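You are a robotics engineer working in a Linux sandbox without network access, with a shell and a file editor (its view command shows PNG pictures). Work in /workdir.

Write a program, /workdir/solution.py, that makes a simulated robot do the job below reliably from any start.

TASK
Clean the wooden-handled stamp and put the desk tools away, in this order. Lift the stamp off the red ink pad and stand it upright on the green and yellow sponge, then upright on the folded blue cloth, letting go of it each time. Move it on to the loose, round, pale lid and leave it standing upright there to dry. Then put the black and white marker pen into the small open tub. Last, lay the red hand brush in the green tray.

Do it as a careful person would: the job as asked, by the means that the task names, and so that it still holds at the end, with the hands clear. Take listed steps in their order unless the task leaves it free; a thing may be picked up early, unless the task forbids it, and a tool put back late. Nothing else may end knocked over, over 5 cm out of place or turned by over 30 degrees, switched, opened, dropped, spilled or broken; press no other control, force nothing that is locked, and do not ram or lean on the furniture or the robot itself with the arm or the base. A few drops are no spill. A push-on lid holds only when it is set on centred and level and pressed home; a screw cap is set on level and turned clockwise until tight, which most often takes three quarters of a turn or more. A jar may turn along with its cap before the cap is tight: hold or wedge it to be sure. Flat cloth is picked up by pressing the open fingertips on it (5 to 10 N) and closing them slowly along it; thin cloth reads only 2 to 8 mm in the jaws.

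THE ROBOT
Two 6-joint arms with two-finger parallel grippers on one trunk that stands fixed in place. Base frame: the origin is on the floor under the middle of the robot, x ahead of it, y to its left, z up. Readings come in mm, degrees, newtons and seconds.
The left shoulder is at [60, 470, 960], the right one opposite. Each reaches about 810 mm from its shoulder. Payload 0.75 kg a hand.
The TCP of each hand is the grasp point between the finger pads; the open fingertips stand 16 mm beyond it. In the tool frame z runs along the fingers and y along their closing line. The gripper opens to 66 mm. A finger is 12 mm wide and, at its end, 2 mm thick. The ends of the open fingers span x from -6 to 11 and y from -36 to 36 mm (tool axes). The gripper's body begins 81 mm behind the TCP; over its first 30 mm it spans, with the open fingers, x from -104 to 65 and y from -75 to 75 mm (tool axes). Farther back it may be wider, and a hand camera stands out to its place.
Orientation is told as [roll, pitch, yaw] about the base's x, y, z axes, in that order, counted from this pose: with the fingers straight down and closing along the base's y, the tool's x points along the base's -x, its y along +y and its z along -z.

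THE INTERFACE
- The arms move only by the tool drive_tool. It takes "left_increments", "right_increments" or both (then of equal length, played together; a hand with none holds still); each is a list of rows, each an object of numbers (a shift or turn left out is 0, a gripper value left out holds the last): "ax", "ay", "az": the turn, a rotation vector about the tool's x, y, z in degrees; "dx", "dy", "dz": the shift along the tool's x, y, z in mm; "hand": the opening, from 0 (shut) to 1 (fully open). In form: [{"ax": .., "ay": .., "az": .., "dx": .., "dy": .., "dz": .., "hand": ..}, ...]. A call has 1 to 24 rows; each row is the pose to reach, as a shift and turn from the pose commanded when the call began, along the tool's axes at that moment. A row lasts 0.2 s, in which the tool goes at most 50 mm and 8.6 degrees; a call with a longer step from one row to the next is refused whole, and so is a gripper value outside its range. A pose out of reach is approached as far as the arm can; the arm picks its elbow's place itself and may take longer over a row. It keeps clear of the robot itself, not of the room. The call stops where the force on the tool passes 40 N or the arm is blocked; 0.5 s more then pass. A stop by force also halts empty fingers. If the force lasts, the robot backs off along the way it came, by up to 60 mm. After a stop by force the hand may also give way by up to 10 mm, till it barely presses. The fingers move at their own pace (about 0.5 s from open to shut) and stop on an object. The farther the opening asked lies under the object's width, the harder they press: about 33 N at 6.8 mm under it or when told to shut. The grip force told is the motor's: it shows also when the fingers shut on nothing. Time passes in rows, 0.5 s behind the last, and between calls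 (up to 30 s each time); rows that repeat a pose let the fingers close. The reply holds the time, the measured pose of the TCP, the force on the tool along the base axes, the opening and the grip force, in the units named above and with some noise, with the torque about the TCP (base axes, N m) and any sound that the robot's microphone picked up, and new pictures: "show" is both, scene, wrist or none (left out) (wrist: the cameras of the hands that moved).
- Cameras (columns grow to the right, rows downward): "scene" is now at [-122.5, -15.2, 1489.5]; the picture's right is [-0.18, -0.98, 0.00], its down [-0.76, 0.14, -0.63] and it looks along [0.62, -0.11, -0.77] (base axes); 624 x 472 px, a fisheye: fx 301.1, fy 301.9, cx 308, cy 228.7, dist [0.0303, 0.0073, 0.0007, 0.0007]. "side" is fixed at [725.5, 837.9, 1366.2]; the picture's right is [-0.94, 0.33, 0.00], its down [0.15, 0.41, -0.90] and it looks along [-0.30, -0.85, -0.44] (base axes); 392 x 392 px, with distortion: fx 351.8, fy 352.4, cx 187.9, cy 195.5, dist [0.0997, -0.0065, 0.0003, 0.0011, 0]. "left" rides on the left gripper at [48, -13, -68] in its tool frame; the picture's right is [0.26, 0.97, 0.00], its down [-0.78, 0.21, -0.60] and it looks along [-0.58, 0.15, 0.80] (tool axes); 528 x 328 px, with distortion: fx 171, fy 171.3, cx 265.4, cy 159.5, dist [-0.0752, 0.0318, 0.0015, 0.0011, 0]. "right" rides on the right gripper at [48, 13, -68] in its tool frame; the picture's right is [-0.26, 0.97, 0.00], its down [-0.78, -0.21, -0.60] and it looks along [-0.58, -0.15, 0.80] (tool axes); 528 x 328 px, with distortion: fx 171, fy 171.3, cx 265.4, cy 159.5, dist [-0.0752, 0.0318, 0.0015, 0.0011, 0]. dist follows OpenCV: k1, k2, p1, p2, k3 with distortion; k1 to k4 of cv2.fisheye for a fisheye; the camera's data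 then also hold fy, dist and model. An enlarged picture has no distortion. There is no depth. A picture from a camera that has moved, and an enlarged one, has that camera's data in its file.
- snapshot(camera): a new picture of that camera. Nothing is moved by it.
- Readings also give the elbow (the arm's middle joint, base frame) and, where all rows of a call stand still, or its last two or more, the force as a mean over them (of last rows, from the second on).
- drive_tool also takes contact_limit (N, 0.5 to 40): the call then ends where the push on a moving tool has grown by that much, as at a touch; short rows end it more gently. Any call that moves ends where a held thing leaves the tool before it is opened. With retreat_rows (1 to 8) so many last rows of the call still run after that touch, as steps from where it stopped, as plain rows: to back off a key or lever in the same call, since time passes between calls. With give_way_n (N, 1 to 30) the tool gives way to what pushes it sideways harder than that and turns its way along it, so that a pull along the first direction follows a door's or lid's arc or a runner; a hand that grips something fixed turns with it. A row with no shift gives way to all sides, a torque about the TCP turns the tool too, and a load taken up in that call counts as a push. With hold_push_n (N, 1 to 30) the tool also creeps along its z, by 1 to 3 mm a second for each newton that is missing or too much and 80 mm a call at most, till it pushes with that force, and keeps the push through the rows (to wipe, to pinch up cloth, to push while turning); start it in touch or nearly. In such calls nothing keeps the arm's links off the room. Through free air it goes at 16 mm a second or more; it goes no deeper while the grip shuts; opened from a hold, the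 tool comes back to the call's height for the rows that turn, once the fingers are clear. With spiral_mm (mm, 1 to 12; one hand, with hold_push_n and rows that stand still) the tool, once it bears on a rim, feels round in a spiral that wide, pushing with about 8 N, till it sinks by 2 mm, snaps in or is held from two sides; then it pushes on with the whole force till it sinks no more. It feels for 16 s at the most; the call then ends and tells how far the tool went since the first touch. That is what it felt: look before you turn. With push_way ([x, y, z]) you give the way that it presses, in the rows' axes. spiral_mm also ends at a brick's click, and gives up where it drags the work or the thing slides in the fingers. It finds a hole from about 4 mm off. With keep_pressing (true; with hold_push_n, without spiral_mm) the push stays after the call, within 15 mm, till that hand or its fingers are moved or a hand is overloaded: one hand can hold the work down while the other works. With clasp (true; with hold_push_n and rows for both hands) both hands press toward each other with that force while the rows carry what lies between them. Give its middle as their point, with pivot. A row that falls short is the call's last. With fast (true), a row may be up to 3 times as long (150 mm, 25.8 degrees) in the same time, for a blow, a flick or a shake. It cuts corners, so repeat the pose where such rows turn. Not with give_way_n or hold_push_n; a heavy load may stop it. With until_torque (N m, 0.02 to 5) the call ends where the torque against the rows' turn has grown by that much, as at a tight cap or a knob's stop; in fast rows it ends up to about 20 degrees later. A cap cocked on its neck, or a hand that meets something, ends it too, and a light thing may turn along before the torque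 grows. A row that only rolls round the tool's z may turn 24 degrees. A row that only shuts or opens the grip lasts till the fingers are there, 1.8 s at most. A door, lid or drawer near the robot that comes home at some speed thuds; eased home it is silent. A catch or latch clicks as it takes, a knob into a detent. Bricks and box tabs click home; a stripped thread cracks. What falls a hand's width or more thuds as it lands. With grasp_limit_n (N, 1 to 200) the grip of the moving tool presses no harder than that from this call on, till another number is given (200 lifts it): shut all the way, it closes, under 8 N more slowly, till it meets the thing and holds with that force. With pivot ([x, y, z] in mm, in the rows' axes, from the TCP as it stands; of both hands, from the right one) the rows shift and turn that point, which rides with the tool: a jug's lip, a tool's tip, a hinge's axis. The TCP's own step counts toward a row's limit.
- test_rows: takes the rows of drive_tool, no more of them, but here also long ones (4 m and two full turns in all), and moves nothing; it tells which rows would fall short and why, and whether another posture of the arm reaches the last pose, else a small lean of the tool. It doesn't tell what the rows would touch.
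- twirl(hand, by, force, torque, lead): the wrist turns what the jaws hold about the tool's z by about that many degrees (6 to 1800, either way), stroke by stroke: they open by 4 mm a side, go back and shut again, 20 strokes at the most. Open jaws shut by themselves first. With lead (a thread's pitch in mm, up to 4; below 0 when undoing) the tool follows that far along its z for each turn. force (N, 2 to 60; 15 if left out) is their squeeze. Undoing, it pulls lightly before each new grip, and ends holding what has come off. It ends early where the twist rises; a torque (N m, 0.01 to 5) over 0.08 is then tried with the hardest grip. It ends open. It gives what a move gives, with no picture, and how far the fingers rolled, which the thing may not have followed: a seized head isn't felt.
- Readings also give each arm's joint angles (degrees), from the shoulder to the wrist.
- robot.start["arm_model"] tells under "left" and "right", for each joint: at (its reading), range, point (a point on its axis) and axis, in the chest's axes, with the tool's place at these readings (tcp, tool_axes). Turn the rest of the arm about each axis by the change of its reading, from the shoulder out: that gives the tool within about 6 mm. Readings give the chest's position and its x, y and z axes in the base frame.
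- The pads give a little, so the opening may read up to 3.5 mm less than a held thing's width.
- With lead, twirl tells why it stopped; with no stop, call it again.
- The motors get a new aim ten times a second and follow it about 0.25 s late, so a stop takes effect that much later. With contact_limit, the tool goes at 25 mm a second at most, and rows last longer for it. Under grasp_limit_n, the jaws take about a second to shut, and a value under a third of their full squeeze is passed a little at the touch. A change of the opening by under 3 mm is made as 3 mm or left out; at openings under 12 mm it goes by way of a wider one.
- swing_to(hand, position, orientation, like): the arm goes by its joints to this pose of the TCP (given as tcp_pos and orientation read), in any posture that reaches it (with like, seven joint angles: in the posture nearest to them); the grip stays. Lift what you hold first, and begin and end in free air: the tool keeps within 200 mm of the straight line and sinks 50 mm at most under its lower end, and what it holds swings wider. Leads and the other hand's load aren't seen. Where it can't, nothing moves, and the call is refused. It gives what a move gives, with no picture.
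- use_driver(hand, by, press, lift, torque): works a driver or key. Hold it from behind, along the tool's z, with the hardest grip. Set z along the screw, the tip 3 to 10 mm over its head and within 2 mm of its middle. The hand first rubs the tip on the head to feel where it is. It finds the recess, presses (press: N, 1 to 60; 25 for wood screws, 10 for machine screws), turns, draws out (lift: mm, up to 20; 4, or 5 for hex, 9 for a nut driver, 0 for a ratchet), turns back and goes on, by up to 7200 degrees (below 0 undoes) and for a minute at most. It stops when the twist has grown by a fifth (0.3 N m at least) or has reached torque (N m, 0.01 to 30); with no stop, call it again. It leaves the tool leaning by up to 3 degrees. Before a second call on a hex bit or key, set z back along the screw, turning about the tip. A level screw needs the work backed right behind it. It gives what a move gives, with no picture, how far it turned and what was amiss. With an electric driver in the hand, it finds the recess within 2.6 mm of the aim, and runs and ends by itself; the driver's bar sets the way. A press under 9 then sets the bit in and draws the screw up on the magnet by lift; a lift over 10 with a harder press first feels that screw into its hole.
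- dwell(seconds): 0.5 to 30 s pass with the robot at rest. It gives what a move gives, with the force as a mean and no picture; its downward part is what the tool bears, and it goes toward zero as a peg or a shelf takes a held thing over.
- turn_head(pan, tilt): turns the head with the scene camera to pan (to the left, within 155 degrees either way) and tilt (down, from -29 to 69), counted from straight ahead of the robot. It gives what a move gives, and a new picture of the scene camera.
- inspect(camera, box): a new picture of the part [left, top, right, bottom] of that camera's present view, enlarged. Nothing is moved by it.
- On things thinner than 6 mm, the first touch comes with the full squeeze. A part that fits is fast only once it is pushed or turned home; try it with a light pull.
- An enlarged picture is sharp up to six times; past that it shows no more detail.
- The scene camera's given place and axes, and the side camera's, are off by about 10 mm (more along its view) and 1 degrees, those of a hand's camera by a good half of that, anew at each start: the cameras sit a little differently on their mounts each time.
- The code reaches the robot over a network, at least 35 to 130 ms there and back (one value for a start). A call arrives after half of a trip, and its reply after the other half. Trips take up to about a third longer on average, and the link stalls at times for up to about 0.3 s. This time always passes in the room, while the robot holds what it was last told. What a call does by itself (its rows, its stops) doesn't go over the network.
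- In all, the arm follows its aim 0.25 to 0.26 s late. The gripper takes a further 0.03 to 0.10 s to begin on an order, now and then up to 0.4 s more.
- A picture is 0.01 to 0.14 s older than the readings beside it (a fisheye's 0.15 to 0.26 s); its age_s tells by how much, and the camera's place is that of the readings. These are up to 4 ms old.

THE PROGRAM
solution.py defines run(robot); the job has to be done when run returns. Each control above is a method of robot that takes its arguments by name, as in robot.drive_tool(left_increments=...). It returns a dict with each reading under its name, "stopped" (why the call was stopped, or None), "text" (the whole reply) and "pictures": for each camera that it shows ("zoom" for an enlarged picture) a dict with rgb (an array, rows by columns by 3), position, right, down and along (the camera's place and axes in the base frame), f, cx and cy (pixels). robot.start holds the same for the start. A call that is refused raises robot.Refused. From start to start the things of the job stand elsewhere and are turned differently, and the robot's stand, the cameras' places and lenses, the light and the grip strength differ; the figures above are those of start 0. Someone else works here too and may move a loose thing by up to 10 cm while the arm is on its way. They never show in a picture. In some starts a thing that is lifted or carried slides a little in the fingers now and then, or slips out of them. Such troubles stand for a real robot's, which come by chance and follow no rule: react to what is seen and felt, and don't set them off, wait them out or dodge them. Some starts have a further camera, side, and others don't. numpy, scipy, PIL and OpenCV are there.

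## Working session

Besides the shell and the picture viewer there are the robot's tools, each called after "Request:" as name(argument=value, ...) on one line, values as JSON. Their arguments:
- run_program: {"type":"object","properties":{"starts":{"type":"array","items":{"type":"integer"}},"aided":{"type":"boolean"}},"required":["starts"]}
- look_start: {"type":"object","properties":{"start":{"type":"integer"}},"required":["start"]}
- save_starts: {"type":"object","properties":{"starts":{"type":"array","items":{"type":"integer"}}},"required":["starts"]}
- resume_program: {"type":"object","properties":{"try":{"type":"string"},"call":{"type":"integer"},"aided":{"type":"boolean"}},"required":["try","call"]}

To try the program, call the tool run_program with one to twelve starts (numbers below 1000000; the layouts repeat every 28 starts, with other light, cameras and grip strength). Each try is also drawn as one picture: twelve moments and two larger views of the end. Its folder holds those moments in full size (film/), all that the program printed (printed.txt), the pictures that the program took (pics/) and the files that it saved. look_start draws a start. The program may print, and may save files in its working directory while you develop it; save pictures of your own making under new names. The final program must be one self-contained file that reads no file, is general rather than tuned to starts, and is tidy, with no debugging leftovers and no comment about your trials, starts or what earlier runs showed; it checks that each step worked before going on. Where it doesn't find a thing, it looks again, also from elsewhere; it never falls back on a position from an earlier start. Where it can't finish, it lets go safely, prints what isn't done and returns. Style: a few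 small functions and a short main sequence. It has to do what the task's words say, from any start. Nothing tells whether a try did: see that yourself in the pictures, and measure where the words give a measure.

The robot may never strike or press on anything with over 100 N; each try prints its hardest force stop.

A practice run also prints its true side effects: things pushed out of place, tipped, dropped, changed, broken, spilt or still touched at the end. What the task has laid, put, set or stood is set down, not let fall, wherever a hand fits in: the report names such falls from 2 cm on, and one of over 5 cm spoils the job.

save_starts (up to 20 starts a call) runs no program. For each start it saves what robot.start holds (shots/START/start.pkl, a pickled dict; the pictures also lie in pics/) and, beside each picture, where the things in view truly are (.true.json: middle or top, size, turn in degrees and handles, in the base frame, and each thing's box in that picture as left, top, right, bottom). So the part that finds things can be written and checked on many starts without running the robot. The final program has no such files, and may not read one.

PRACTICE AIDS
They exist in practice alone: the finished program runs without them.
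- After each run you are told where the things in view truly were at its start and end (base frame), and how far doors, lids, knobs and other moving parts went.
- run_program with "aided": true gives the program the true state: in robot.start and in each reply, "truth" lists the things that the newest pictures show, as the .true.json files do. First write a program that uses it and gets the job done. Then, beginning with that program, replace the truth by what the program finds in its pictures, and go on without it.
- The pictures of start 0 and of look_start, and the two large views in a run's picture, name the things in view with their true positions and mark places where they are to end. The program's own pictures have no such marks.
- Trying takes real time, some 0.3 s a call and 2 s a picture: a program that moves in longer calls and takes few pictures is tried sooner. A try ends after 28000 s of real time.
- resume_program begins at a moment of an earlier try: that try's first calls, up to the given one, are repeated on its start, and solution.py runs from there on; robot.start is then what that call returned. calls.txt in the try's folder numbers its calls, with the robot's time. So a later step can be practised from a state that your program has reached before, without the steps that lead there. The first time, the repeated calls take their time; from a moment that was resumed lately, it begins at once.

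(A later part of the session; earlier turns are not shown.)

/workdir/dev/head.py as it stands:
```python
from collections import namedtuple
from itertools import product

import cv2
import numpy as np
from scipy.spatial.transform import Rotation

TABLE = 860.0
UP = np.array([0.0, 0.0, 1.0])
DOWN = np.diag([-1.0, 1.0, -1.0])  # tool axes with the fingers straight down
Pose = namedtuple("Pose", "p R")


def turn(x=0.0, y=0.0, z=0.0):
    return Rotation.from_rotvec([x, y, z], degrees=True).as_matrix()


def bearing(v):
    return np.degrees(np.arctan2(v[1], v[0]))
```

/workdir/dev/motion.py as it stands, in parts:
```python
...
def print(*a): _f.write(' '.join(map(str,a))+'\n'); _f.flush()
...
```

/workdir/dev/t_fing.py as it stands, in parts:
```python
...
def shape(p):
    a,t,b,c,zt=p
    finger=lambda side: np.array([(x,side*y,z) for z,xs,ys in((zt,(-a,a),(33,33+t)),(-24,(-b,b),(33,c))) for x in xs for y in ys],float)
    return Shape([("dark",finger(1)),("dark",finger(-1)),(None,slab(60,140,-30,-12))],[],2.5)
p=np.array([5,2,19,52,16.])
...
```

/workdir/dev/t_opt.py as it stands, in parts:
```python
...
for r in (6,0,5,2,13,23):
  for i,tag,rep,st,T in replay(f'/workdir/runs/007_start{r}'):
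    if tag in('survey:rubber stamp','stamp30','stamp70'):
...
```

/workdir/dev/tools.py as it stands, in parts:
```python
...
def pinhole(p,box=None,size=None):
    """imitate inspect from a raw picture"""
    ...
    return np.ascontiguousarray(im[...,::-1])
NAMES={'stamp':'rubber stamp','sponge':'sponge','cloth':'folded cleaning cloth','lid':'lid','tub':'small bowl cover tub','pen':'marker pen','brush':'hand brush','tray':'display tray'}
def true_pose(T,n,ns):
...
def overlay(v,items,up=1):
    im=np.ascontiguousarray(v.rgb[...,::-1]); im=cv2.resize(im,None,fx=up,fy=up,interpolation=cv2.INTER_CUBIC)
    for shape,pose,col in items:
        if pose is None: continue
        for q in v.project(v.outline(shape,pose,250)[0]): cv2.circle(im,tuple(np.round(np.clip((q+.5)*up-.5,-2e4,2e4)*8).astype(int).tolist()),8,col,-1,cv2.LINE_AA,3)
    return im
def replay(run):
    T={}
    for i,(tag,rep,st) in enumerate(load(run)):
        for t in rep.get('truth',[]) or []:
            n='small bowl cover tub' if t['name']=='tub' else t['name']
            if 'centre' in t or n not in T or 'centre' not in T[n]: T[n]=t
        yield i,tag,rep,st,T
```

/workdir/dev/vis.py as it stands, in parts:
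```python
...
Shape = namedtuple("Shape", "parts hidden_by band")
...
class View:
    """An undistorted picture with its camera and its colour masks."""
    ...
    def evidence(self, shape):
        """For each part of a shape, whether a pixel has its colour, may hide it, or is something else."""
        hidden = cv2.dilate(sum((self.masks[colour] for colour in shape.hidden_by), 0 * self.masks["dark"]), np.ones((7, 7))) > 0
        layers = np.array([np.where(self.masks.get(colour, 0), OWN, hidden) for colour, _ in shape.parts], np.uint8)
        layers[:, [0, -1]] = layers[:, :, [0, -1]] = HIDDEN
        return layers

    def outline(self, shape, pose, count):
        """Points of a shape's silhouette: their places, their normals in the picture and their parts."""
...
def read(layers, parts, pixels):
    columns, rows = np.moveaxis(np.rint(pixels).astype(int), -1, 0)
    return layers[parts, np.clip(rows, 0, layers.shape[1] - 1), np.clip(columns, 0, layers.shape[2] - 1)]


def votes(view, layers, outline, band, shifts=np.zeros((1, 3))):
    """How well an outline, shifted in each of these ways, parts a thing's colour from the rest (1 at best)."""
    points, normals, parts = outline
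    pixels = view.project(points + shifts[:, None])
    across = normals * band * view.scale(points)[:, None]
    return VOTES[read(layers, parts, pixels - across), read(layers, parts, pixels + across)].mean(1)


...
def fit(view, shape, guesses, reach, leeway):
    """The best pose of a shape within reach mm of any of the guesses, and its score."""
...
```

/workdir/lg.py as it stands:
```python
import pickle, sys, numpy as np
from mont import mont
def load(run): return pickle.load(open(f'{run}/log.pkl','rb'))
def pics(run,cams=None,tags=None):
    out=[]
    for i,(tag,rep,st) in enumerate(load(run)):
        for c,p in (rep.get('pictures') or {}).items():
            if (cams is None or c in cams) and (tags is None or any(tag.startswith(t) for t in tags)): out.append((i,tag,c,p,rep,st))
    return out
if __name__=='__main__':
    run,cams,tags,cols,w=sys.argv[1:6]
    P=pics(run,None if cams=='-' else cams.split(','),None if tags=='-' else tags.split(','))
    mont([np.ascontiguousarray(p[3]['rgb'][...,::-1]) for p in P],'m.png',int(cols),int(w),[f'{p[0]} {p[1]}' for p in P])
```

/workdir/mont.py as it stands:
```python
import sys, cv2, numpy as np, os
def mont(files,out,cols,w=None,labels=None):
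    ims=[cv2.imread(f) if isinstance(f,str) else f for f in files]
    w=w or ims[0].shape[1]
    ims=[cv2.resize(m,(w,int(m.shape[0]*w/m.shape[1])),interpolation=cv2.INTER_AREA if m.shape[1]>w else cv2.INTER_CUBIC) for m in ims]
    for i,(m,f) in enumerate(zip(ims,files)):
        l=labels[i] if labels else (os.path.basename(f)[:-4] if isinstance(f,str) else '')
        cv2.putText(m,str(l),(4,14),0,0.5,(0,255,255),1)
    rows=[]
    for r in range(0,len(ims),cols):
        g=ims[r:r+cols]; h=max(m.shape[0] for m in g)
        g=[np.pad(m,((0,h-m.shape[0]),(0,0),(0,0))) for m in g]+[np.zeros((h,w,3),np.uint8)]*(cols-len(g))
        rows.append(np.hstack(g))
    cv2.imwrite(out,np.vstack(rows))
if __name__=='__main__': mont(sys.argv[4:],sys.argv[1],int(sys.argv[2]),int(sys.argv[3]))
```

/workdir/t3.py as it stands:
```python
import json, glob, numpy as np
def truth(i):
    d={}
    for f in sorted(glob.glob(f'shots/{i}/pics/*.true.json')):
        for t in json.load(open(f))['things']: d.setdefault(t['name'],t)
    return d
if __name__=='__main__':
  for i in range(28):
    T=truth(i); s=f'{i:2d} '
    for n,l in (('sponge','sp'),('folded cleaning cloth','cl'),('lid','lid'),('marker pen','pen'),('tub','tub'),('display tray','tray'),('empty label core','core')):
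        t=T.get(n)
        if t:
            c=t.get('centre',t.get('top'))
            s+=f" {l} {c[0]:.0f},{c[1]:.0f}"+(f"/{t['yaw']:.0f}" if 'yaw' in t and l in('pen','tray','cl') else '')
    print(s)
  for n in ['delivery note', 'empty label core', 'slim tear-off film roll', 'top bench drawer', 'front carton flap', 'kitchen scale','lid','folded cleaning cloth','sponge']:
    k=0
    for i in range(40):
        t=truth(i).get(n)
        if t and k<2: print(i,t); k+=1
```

View /workdir/m.png

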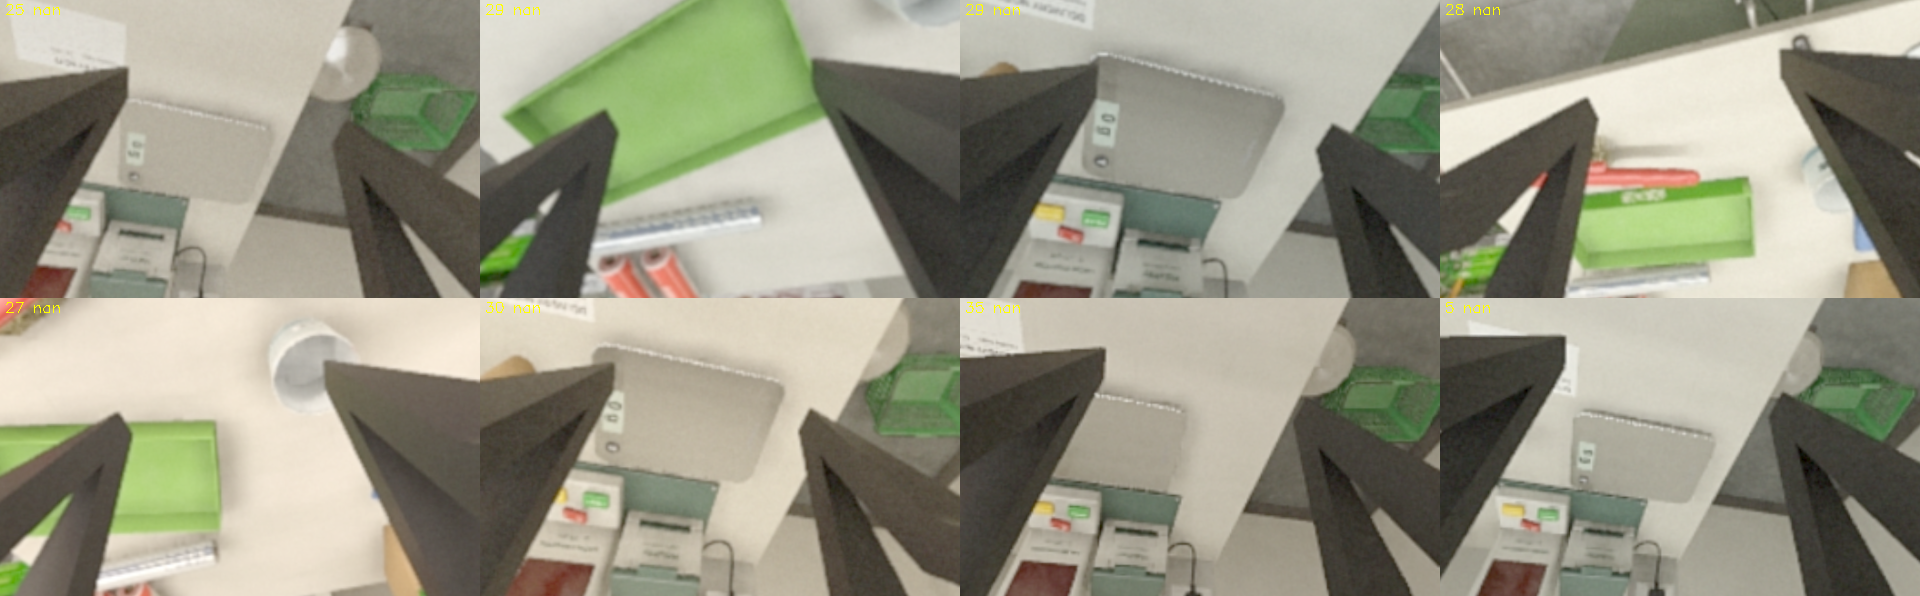

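```bash
cd /workdir/dev && sed -i 's/,(None,slab(60,140,-30,-12))\]/]/' t_fing.py && sed -i 's/read(layers, parts, pixels + across)\].mean(1)/read(layers, parts, pixels + across)].sum(1) \/ (len(points) + 1)/' vis.py && time python3 t_fing.py
```

```text
mean [ 2.7 -1.9 -8.3] [  5.2   0.6 -10.9] sd [4.3 3.7 4.9] max [12.6  9.2 18. ] scores [0.04 0.13 0.13 0.15 0.25 0.39]
-0.087 [ 4.6  1.4 17.6 51.4 16. ]
mean [ 2.8 -1.6 -6.2] [ 5.3  0.3 -8.7] sd [4.5 3.6 5.4] max [12.4  9.  17.8] scores [0.11 0.16 0.25 0.28 0.31 0.42]
-0.05 [ 4.2  0.4 16.2 51.4 16. ]
mean [ 2.8 -1.4 -3.7] [ 5.   0.1 -5.2] sd [4.5 3.5 5.6] max [12.   9.1 15.4] scores [0.18 0.2  0.29 0.33 0.37 0.47]
0.011 [ 3.8  1.  14.8 51.8 16. ]
real	0m10.189s
user	0m12.911s
sys	0m0.662s
```

View /workdir/m.png

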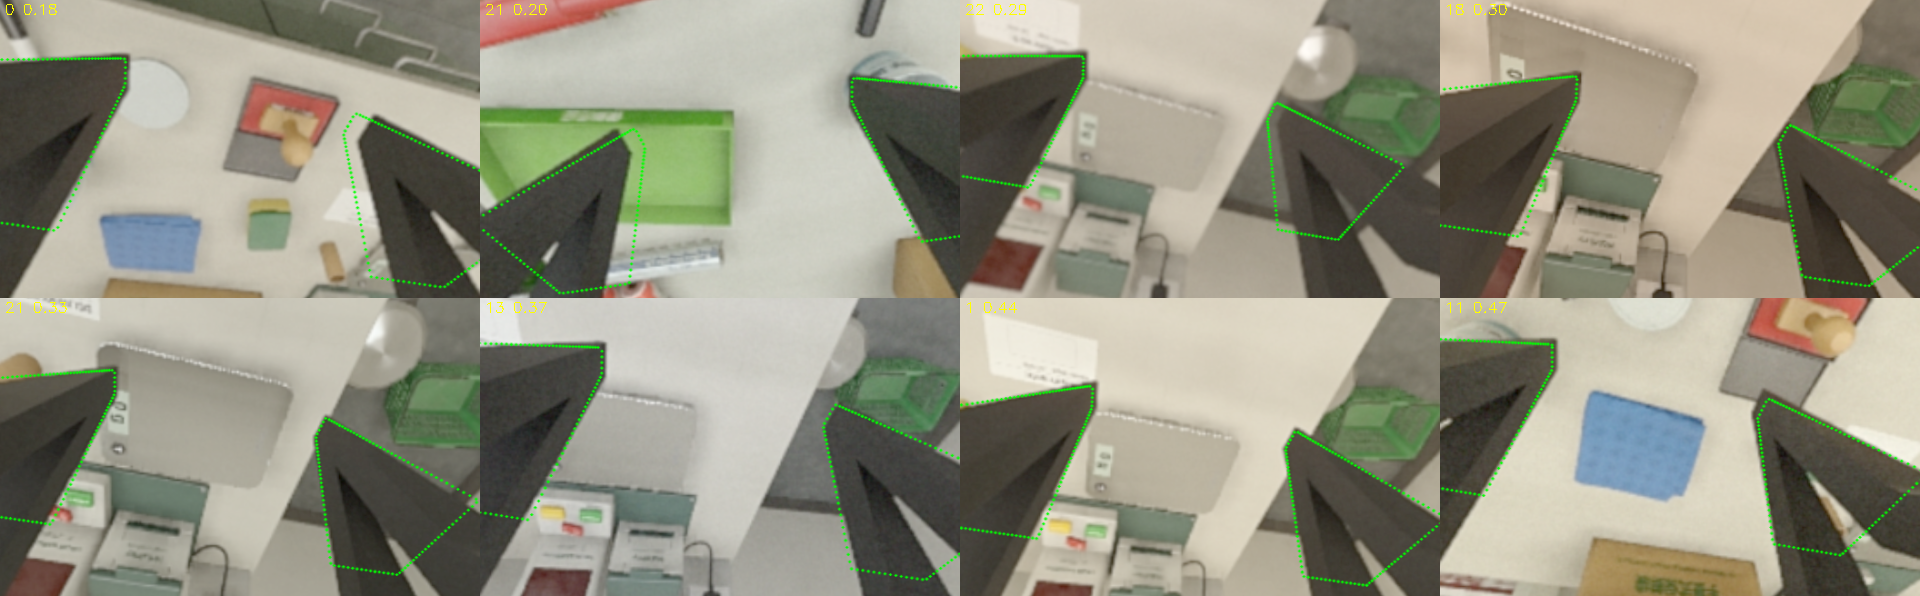

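```bash
cd /workdir/dev && cat > t_fing.py <<'EOF'
from tools import *
import pickle
from scipy.optimize import least_squares
exec(open('/workdir/dev/head.py').read()+open('/workdir/dev/vis.py').read())
def shape(p):
    finger=lambda side: np.array([(x,side*y,z) for z,xs,ys in((16,p[0:2],p[2:4]),(-4,p[4:6],p[6:8])) for x in xs for y in ys],float)
    return Shape([("dark",finger(1)),("dark",finger(-1))],[],2.5)
p=np.array([-4,4,33.5,35,-10,10,34,44.])
D=[]
for i in range(40):
    st=pickle.load(open(f'/workdir/shots/{i}/start.pkl','rb'))
    for h in('left','right'):
        v=View(pinhole(st['pictures'][h],[130,40,400,290],528))
        P=Pose(np.array(st[h+'_tcp_pos']),Rotation.from_euler('xyz',st[h+'_orientation'],degrees=True).as_matrix()@DOWN)
        D.append((v,v.evidence(shape(p)),P,st['pictures'][h]))
lw=[8,8,15,.3,.3,.5]
def ev(p,poses):
    sh=shape(p); return np.mean([np.mean([votes(v,l,v.outline(sh,Q,300),b)[0] for b in(0.3,0.7,1.4)]) for (v,l,_,_),Q in zip(D,poses)])
for it in range(12):
    F=[fit(v,shape(p),[P],12,lw) for v,l,P,_ in D]; poses=[f[1] for f in F]
    S=np.array([(Q.p-d[2].p)@d[2].R for Q,d in zip(poses,D)]); good=np.array([f[0] for f in F])>np.percentile([f[0] for f in F],25)
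    print('mean',S[::2].mean(0).round(1),S[1::2].mean(0).round(1),'sd',S.std(0).round(1),'max',abs(S).max(0).round(1),'scores',np.sort([f[0] for f in F])[[0,1,2,5,10,40]].round(2))
    m=S[good].mean(0)*[1,0,1]; poses=[Pose(Q.p-d[2].R@m*0.4,Q.R) for Q,d in zip(poses,D)]; best=ev(p,poses)
    for rep in range(2):
      for k in range(len(p)):
        for d in(1,-1,.3,-.3):
            q=p.copy(); q[k]+=d; e=ev(q,poses)
            if e>best: best,p=e,q
    print(round(best,3),np.round(p,1))
o=np.argsort([f[0] for f in F])[[0,1,2,3,5,10,20,40]]
ims=[]
for k in o:
    v=D[k][0]; v.rgb=(255*(v.rgb/255)**0.55).astype(np.uint8); ims.append(overlay(v,[(shape(p),F[k][1],(0,255,0))])[100:-100])
mont(ims,'/workdir/m.png',4,480,[f'{k//2} {F[k][0]:.2f}' for k in o])
EOF
time python3 t_fing.py
```

```text
mean [ 1.4 -0.8  0.8] [ 3.6 -0.6 -0.6] sd [4.6 3.5 6.3] max [11.   9.4 14.8] scores [0.29 0.31 0.32 0.36 0.4  0.48]
0.375 [-3.   5.6 33.5 35.6 -8.4 10.  34.3 44. ]
mean [ 0.2 -0.7  1.3] [ 2.4 -0.6  0.1] sd [4.7 3.6 6.3] max [10.2  9.3 14.3] scores [0.31 0.35 0.36 0.39 0.43 0.51]
0.393 [-2.3  6.3 33.5 35.3 -7.7 10.3 34.3 44.3]
mean [-0.4 -0.7  1.4] [ 1.8 -0.6  0.2] sd [4.7 3.6 6.3] max [10.8  9.3 14.2] scores [0.31 0.35 0.35 0.38 0.42 0.51]
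0.395 [-2.   7.  33.5 34.7 -7.4 10.6 34.3 44.3]
mean [-0.7 -0.7  1.2] [ 1.5 -0.6  0.1] sd [4.7 3.6 6.3] max [11.2  9.3 14.4] scores [0.29 0.34 0.35 0.39 0.42 0.51]
0.392 [-1.6  7.3 33.5 35.  -7.1 10.9 34.3 44.3]
mean [-1.1 -0.7  1.2] [ 1.1 -0.6  0.1] sd [4.7 3.6 6.3] max [11.5  9.3 14.4] scores [0.3  0.35 0.36 0.39 0.42 0.51]
0.394 [-1.6  7.6 33.5 34.4 -6.8 11.2 34.3 44.3]
mean [-1.2 -0.7  1.2] [ 0.9 -0.6  0. ] sd [4.7 3.6 6.3] max [11.7  9.3 14.4] scores [0.29 0.34 0.35 0.39 0.42 0.51]
0.394 [-1.6  7.6 33.5 34.4 -6.8 11.2 34.3 44.6]
mean [-1.3 -0.7  1.2] [ 0.9 -0.6 -0. ] sd [4.7 3.6 6.3] max [11.7  9.3 14.4] scores [0.29 0.34 0.35 0.39 0.42 0.51]
0.395 [-1.3  7.6 33.5 34.7 -6.8 11.2 34.3 44.9]
mean [-1.4 -0.7  1.2] [ 0.8 -0.6  0. ] sd [4.7 3.6 6.3] max [11.9  9.3 14.4] scores [0.29 0.34 0.35 0.39 0.43 0.51]
0.395 [-1.3  7.6 33.5 35.  -6.5 11.2 34.3 44.9]
mean [-1.5 -0.7  1.3] [ 0.7 -0.6  0.1] sd [4.7 3.6 6.3] max [12.   9.3 14.3] scores [0.29 0.34 0.35 0.39 0.41 0.51]
0.396 [-1.3  7.6 33.5 34.7 -6.5 11.2 34.3 44.9]
mean [-1.4 -0.7  1.3] [ 0.7 -0.6  0.1] sd [4.7 3.6 6.3] max [11.9  9.3 14.3] scores [0.29 0.35 0.36 0.39 0.43 0.51]
0.396 [-1.3  7.6 33.5 34.7 -6.5 11.2 34.3 44.9]
mean [-1.4 -0.7  1.3] [ 0.7 -0.6  0.1] sd [4.7 3.6 6.3] max [11.9  9.3 14.3] scores [0.29 0.35 0.36 0.39 0.43 0.51]
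0.396 [-1.3  7.6 33.5 34.7 -6.5 11.2 34.3 44.9]
mean [-1.4 -0.7  1.3] [ 0.7 -0.6  0.1] sd [4.7 3.6 6.3] max [11.9  9.3 14.3] scores [0.29 0.35 0.36 0.39 0.43 0.51]
0.396 [-1.3  7.6 33.5 34.7 -6.5 11.2 34.3 44.9]
real	1m19.201s
user	1m21.320s
sys	0m0.782s
```

View /workdir/m.png

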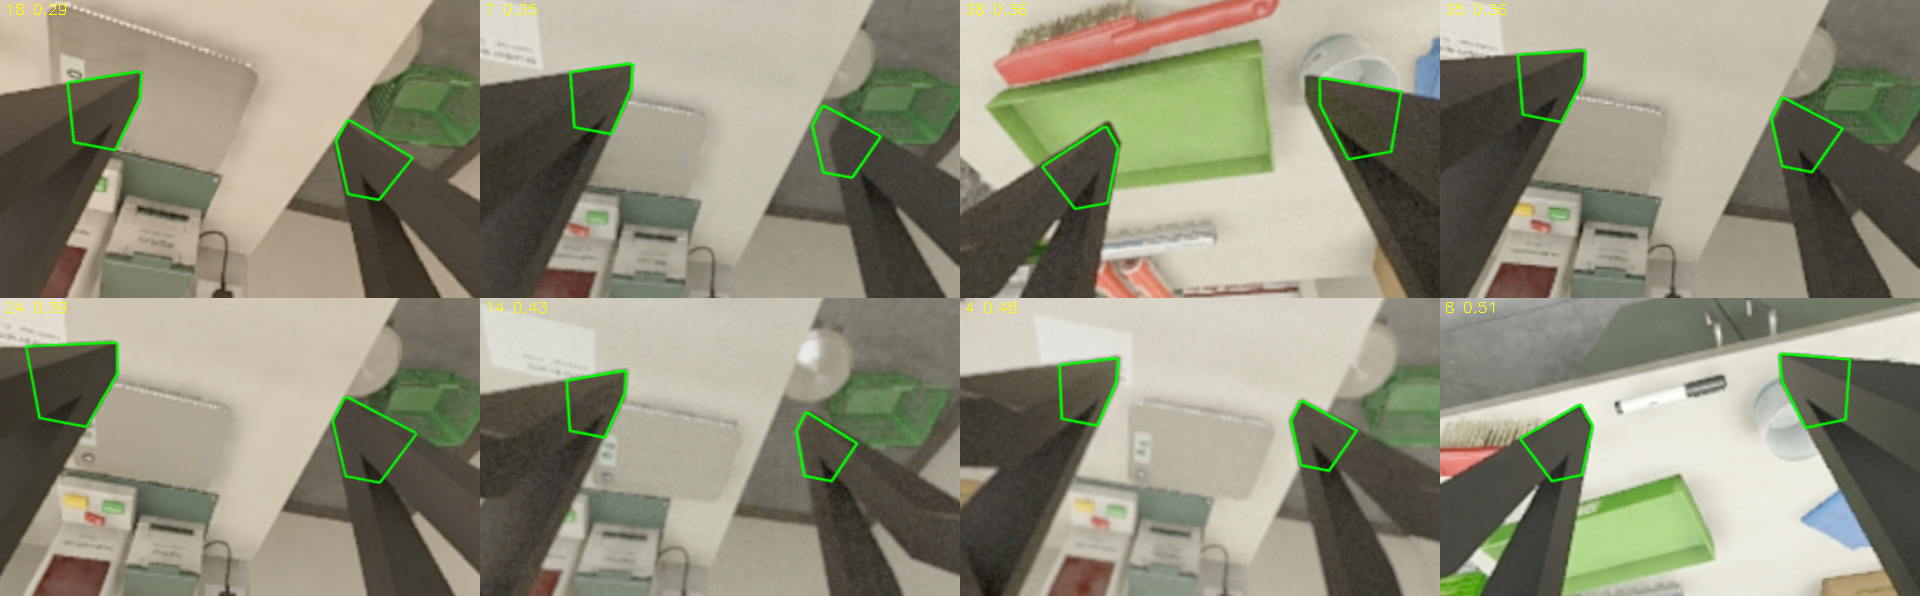

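```bash
cd /workdir && for r in 0 5 23; do echo "--- $r"; grep -E "^(== |in  |touch|carry|overtub|STOP)" runs/007_start$r/dbg.txt | sed -E 's/ t=[0-9.]+//; s/ F \[[^]]*\]//; s/gap [0-9.]+//' | awk '!(/^in/ && prev ~ /^in/){print} {prev=$0}' | cut -c1-130; done; grep -h "marker pen" runs/007_start0/dbg.txt | head -3; python3 -c "
import sys; sys.path.insert(0,'dev')
from t3 import truth
print(truth(0)['marker pen']); print(truth(0)['folded cleaning cloth']); print(truth(1)['folded cleaning cloth']);print(truth(1)['hand brush'])"
```

```text
--- 0
== stamp to sponge tilt 30 [625. 342. 953.]
in         l [418.5 301.3 941.7] e [-1.   0.2 -2. ] [-0.   0.1 -0.3]  J [ 25  -4 124   0  30  -1]
carry      l [ 624.8  341.  1032.4] e [-0.2 -1.  17.4] [-0.9 -1.2  0.1]  J [13 24 68  1 57  0]
touch      l [626.1 342.2 949.1] e [ 0.7 -0.1 15.7] [0. 0. 0.]  J [13 27 78  0 45  0]
== stamp to folded cleaning cloth tilt 60 [732. 168. 941.]
in         l [617.9 340.9 964.8] e [-1.7 -0.   6.8] [-0.2 -0.5 -0.1]  J [ 13  18 106  -2  -4   2]
carry      l [ 730.4  170.3 1042.2] e [-1.6  2.3 27.2] [-0.3 -2.1  0. ]  J [24 46 41  0 30  0]
touch      l [732.8 166.7 951.6] e [ 0.8  0.6 25.1] [-0.4 -2.  -0. ]  J [24 50 52  0 15  0]
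== stamp to lid tilt 60 [440. 139. 930.]
in         l [730.5 169.9 946.6] e [-0.6  0.4  0.6] [-0.2  0.1 -0. ]  J [24 50 52  1 18  0]
carry      l [ 440.3  138.2 1016.2] e [ 0.3 -0.8  1.2] [ 0.7 -0.1  0.1]  J [ 41   2 116 -14   3  13]
touch      l [441.9 137.2 929.7] e [ 1.1 -0.6 19.2] [-0.9 -1.2 -0. ]  J [ 41  12 124  -1 -17   0]
== pen left 19.0 -51.44832600862247
touch      l [462.5  32.  882.5] e [-1.4  0.9 21.9] [ 0.3  0.2 -0.1]  J [47 53 40  0 82 66]
overtub    l [ 564.7    3.  1083.6] e [-7.5  1.4 23.5] [-1.1 -1.2 -0.6]  J [ 35  37  51  45  42 -52]
overtub    l [5.7480e+02 4.0000e-01 1.0504e+03] e [ 2.6 -1.2  5.3] [-0.4 -0.6  0.1]  J [ 35  40  52  46  39 -55]
overtub    l [ 574.     1.9 1040.2] e [ 1.8  0.3 -4.9] [-0.2  0.2  0.2]  J [ 35  40  53  47  39 -56]
overtub    l [ 574.1    3.3 1037.5] e [ 1.9  1.7 -7.6] [0.7 0.5 0.4]  J [ 35  40  53  46  39 -55]
overtub    l [ 572.5    2.1 1039.8] e [ 0.3  0.5 -5.3] [ 0.5  0.5 -0. ]  J [ 35  40  53  46  40 -55]
in         l [5.7140e+02 2.0000e-01 1.0177e+03] e [-0.8 -1.4 12.6] [-0.6 -0.9 -0.3]  J [ 35  40  58  53  35 -64]
touch      l [5.711e+02 3.000e-01 9.573e+02] e [0.3 0.2 0.7] [ 0.  -0.   0.1]  J [ 35  43  64  66  31 -78]
== brush 81.0 25.463345061871614 5.0
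in         r [ 456.  -299.   951.8] e [ 0.1  0.8 14.8] [ 0.9 -1.5 -0.2]  J [ 23  15  90   0  72 -58]
carry      r [ 638.  -269.8 1023.5] e [ 0.4  3.2 22.5] [ 0.9 -1.5 -0. ]  J [ 19  44  32   1  84 -67]
touch      r [ 638.4 -274.5  939.1] e [ 0.2  0.  32.3] [0. 0. 0.]  J [ 19  48  39   0  79 -68]
--- 5
== stamp to sponge tilt 30 [514. 187. 953.]
in         l [319.4 128.4 942.1] e [-1.6  0.4 -1.6] [ 0.1  0.4 -0.2]  J [ 53   1 117   0  32   0]
carry      l [ 510.9  186.5 1029.5] e [-3.1 -0.5 14.5] [-1.3 -0.7 -0.3]  J [32 14 83  1 52 -1]
touch      l [516.6 186.5 942.5] e [ 2.5 -2.1 10.6] [-0.7 -1.2 -0.2]  J [32 19 92  0 38  0]
== stamp to folded cleaning cloth tilt 60 [612.  -5. 941.]
in         l [518.4 198.8 959.7] e [-0.1  0.4  1.7] [-0.  -0.1  0. ]  J [ 31  12 115   0  -7   0]
carry      l [ 612.4   -1.8 1037.9] e [ 0.4  3.2 22.9] [-0.6 -1.6  0. ]  J [41 44 46 -1 28  0]
touch      l [612.1  -5.2 961.5] e [ 1.  -0.5 35.9] [-0.3 -0.6 -0. ]  J [41 47 55  1 17 -2]
== stamp to lid tilt 60 [340. -36. 930.]
in         l [604.9  -2.8 946.8] e [ 1.4 -0.5  0.8] [-0.1 -0.1  0.2]  J [41 46 58 -1 15  1]
carry      l [ 341.7  -37.3 1024.5] e [ 1.7 -1.3  9.5] [-0.4 -1.6  0.5]  J [ 61  14  99 -13   6  12]
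touch      l [340.3 -38.9 930.2] e [ 1.1 -1.6 19.9] [-1.3 -0.8  0.1]  J [ 61  23 106   2 -10  -2]
== pen right 85.0 33.542904032356944
touch      r [ 335.  -247.1  876.5] e [ 0.8  1.  19.3] [-0.2  0.2 -0. ]  J [ 39   9 115   0  56 -46]
overtub    r [ 440.  -154.4 1058.9] e [ 7.   2.  -1.2] [ 0.2 -0.  -0.4]  J [ 28   0 111  71  32 -86]
overtub    r [ 433.6 -157.1 1043. ] e [ 0.6 -0.7 -2.1] [-0.4  0.4 -0.2]  J [ 28   0 114  74  32 -90]
in         r [ 431.4 -156.7 1015.2] e [-1.6 -0.3 10.1] [ 0.8 -1.1 -0.1]  J [  28    2  118   88   30 -106]
touch      r [ 434.1 -154.8  957.5] e [1.4 1.  6.8] [ 0.7 -0.2 -0.2]  J [  28    9  122  105   32 -125]
== brush -91.0 22.270267920055307 24.0
in         r [ 269.7 -404.3  938.4] e [ 0.  -0.3  1.4] [-0.  -0.1  0.1]  J [ 17 -21 136   0  66 108]
carry      r [ 485.6 -580.4 1006.1] e [-0.2  2.   5.1] [ 0.5 -0.4 -0.2]  J [-15  16  79   1  85  52]
touch      r [ 487.1 -583.4  925.5] e [ 1.8 -0.1 16.9] [-0.  -0.4  0. ]  J [-15  19  90   0  70  52]
--- 23
== stamp to sponge tilt 30 [471.  89. 953.]
in         l [271.5  93.3 941.9] e [-0.1  0.9 -1.8] [ 0.3 -0.  -0.1]  J [ 61   2 117   0  32   0]
carry      l [ 469.4   90.1 1031.1] e [-1.6  1.1 16.1] [-1.7 -0.7  0.2]  J [43 19 75  1 54  0]
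touch      l [470.   87.5 949.9] e [-0.2 -0.7 15.6] [-0.2  0.  -0.1]  J [43 23 84  0 43  0]
== stamp to folded cleaning cloth tilt 60 [555.35865033 -85.3434869  941.        ]
in         l [463.8  93.9 958.1] e [-0.9  1.   0.1] [-0.   0.  -0.1]  J [ 43  15 111  -2  -6   2]
carry      l [ 556.   -85.8 1040.7] e [ 0.6 -0.5 25.7] [-1.  -1.4 -0. ]  J [48 51 33  0 35  0]
touch      l [555.8 -85.1 943.2] e [ 0.2  0.6 21.3] [0.5 0.2 0.2]  J [48 53 46 -1 22  1]
== stamp to lid tilt 60 [290. -72. 930.]
in         l [549.7 -77.5 946.1] e [0.5 0.  0.1] [-0.   0.2  0.2]  J [48 50 52  0 18  0]
carry      l [ 291.1  -72.8 1017. ] e [ 1.1 -0.8  2. ] [ 0.4 -1.4  0.4]  J [ 68  16  97 -12   7  11]
touch      l [291.  -73.3 930.1] e [-0.6 -1.6 19.9] [-0.9 -0.4  0.5]  J [ 67  24 103   5  -8  -5]
== pen right 162.0 49.69003731635232
touch      r [ 225.2 -212.2  874.1] e [-1.   0.6 15.6] [-0.  -0.  -0.1]  J [  58    2  126   -1   52 -104]
overtub    r [ 501.3 -266.4 1054.6] e [ 6.2 -0.5 -5.5] [-0.1  0.3 -0.1]  J [ 13  -1 113  71  33 -87]
overtub    r [ 495.  -265.5 1041.8] e [-0.1  0.4 -3.3] [-0.1  0.7 -0. ]  J [ 13  -1 116  75  32 -90]
overtub    r [ 494.7 -265.4 1044. ] e [-0.4  0.5 -1.1] [-0.3 -0.   0.2]  J [ 13  -1 116  75  32 -91]
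in         r [ 494.  -265.2 1020.2] e [-1.1  0.7 15.1] [ 0.7 -2.   0. ]  J [  13    1  120   89   31 -107]
touch      r [ 495.  -267.   971.9] e [ 0.  -0.1 22.2] [-0.2  0.9  0.1]  J [  13    6  122   96   31 -116]
== brush 96.0 8.901716032891995 -16.0
in         r [ 312.1 -451.5  939.2] e [ 1.  -0.6  2.2] [ 0.  -0.3 -0.1]  J [  4 -15 130   0  65 -92]
carry      r [ 468.1 -577.8 1008.2] e [0.6 2.9 7.2] [ 0.4 -0.8  0.4]  J [-15  12  84   0  83 -96]
touch      r [ 466.7 -581.8  926. ] e [-1.6 -0.4 19.8] [-0.  -0.1 -0.1]  J [-15  16  94   0  69 -95]
   truth marker pen [427.0, -66.0, 870.0] -154.0 126 None
   truth marker pen [427.0, -66.0, 870.0] -154.0 126 None
   truth marker pen [427.0, -66.0, 870.0] -154.0 126 None
{'name': 'marker pen', 'centre': [421.0, 17.0, 869.0], 'size': [135.0, 20.0, 18.0], 'yaw': -161.0, 'tilt': 0, 'foot_top_z': [860.0, 878.0], 'box': [120, 71, 153, 115]}
{'name': 'folded cleaning cloth', 'centre': [732.0, 168.0, 870.0], 'size': [161.0, 168.0, 20.0], 'yaw': -83.0, 'tilt': 0, 'foot_top_z': [859.0, 881.0], 'box': [185, 203, 243, 237]}
{'name': 'folded cleaning cloth', 'centre': [460.0, -12.0, 870.0], 'size': [161.0, 168.0, 20.0], 'yaw': 0.0, 'tilt': 0, 'foot_top_z': [859.0, 881.0], 'box': [-316, -43, 63, 138]}
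{'name': 'hand brush', 'centre': [279.0, -454.0, 899.0], 'size': [284.0, 36.0, 78.0], 'yaw': 82.0, 'tilt': 0, 'foot_top_z': [860.0, 938.0], 'handles': [[267.0, -538.0, 923.0]]}
```

```bash
cd /workdir && python3 - <<'EOF'
import sys; sys.path.insert(0,'dev')
from tools import *
ims=[]
for tag0 in('overtub:small','end:small'):
  for r in (0,2,5,6,13,23):
    for i,tag,rep,st,T in replay(f'runs/007_start{r}'):
        if tag.startswith(tag0):
            ims.append(np.ascontiguousarray(rep['pictures']['zoom']['rgb'][...,::-1]))
            if tag0[0]=='e': print(r,T['marker pen'],T['small bowl cover tub'].get('centre'))
mont(ims,'m.png',6,320,['']*len(ims))
EOF
```

```text
0 {'name': 'marker pen', 'centre': [427.0, -66.0, 870.0], 'size': [135.0, 20.0, 18.0], 'yaw': -154.0, 'tilt': 126, 'foot_top_z': [856.0, 884.0]} [557.0, 36.0, 894.0]
2 {'name': 'marker pen', 'centre': [448.0, -262.0, 918.0], 'size': [135.0, 20.0, 18.0], 'yaw': -130.0, 'tilt': 47, 'foot_top_z': [863.0, 973.0]} [437.0, -274.0, 894.0]
5 {'name': 'marker pen', 'centre': [420.0, -183.0, 918.0], 'size': [135.0, 20.0, 18.0], 'yaw': 58.0, 'tilt': 46, 'foot_top_z': [863.0, 973.0]} [411.0, -197.0, 894.0]
6 {'name': 'marker pen', 'centre': [344.0, -130.0, 918.0], 'size': [135.0, 20.0, 18.0], 'yaw': 73.0, 'tilt': 47, 'foot_top_z': [862.0, 974.0]} [339.0, -145.0, 894.0]
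13 {'name': 'marker pen', 'centre': [497.0, -242.0, 918.0], 'size': [135.0, 20.0, 18.0], 'yaw': 59.0, 'tilt': 47, 'foot_top_z': [862.0, 974.0]} [486.0, -256.0, 894.0]
23 {'name': 'marker pen', 'centre': [476.0, -282.0, 918.0], 'size': [135.0, 20.0, 18.0], 'yaw': -137.0, 'tilt': 47, 'foot_top_z': [862.0, 974.0]} [465.0, -295.0, 894.0]
```

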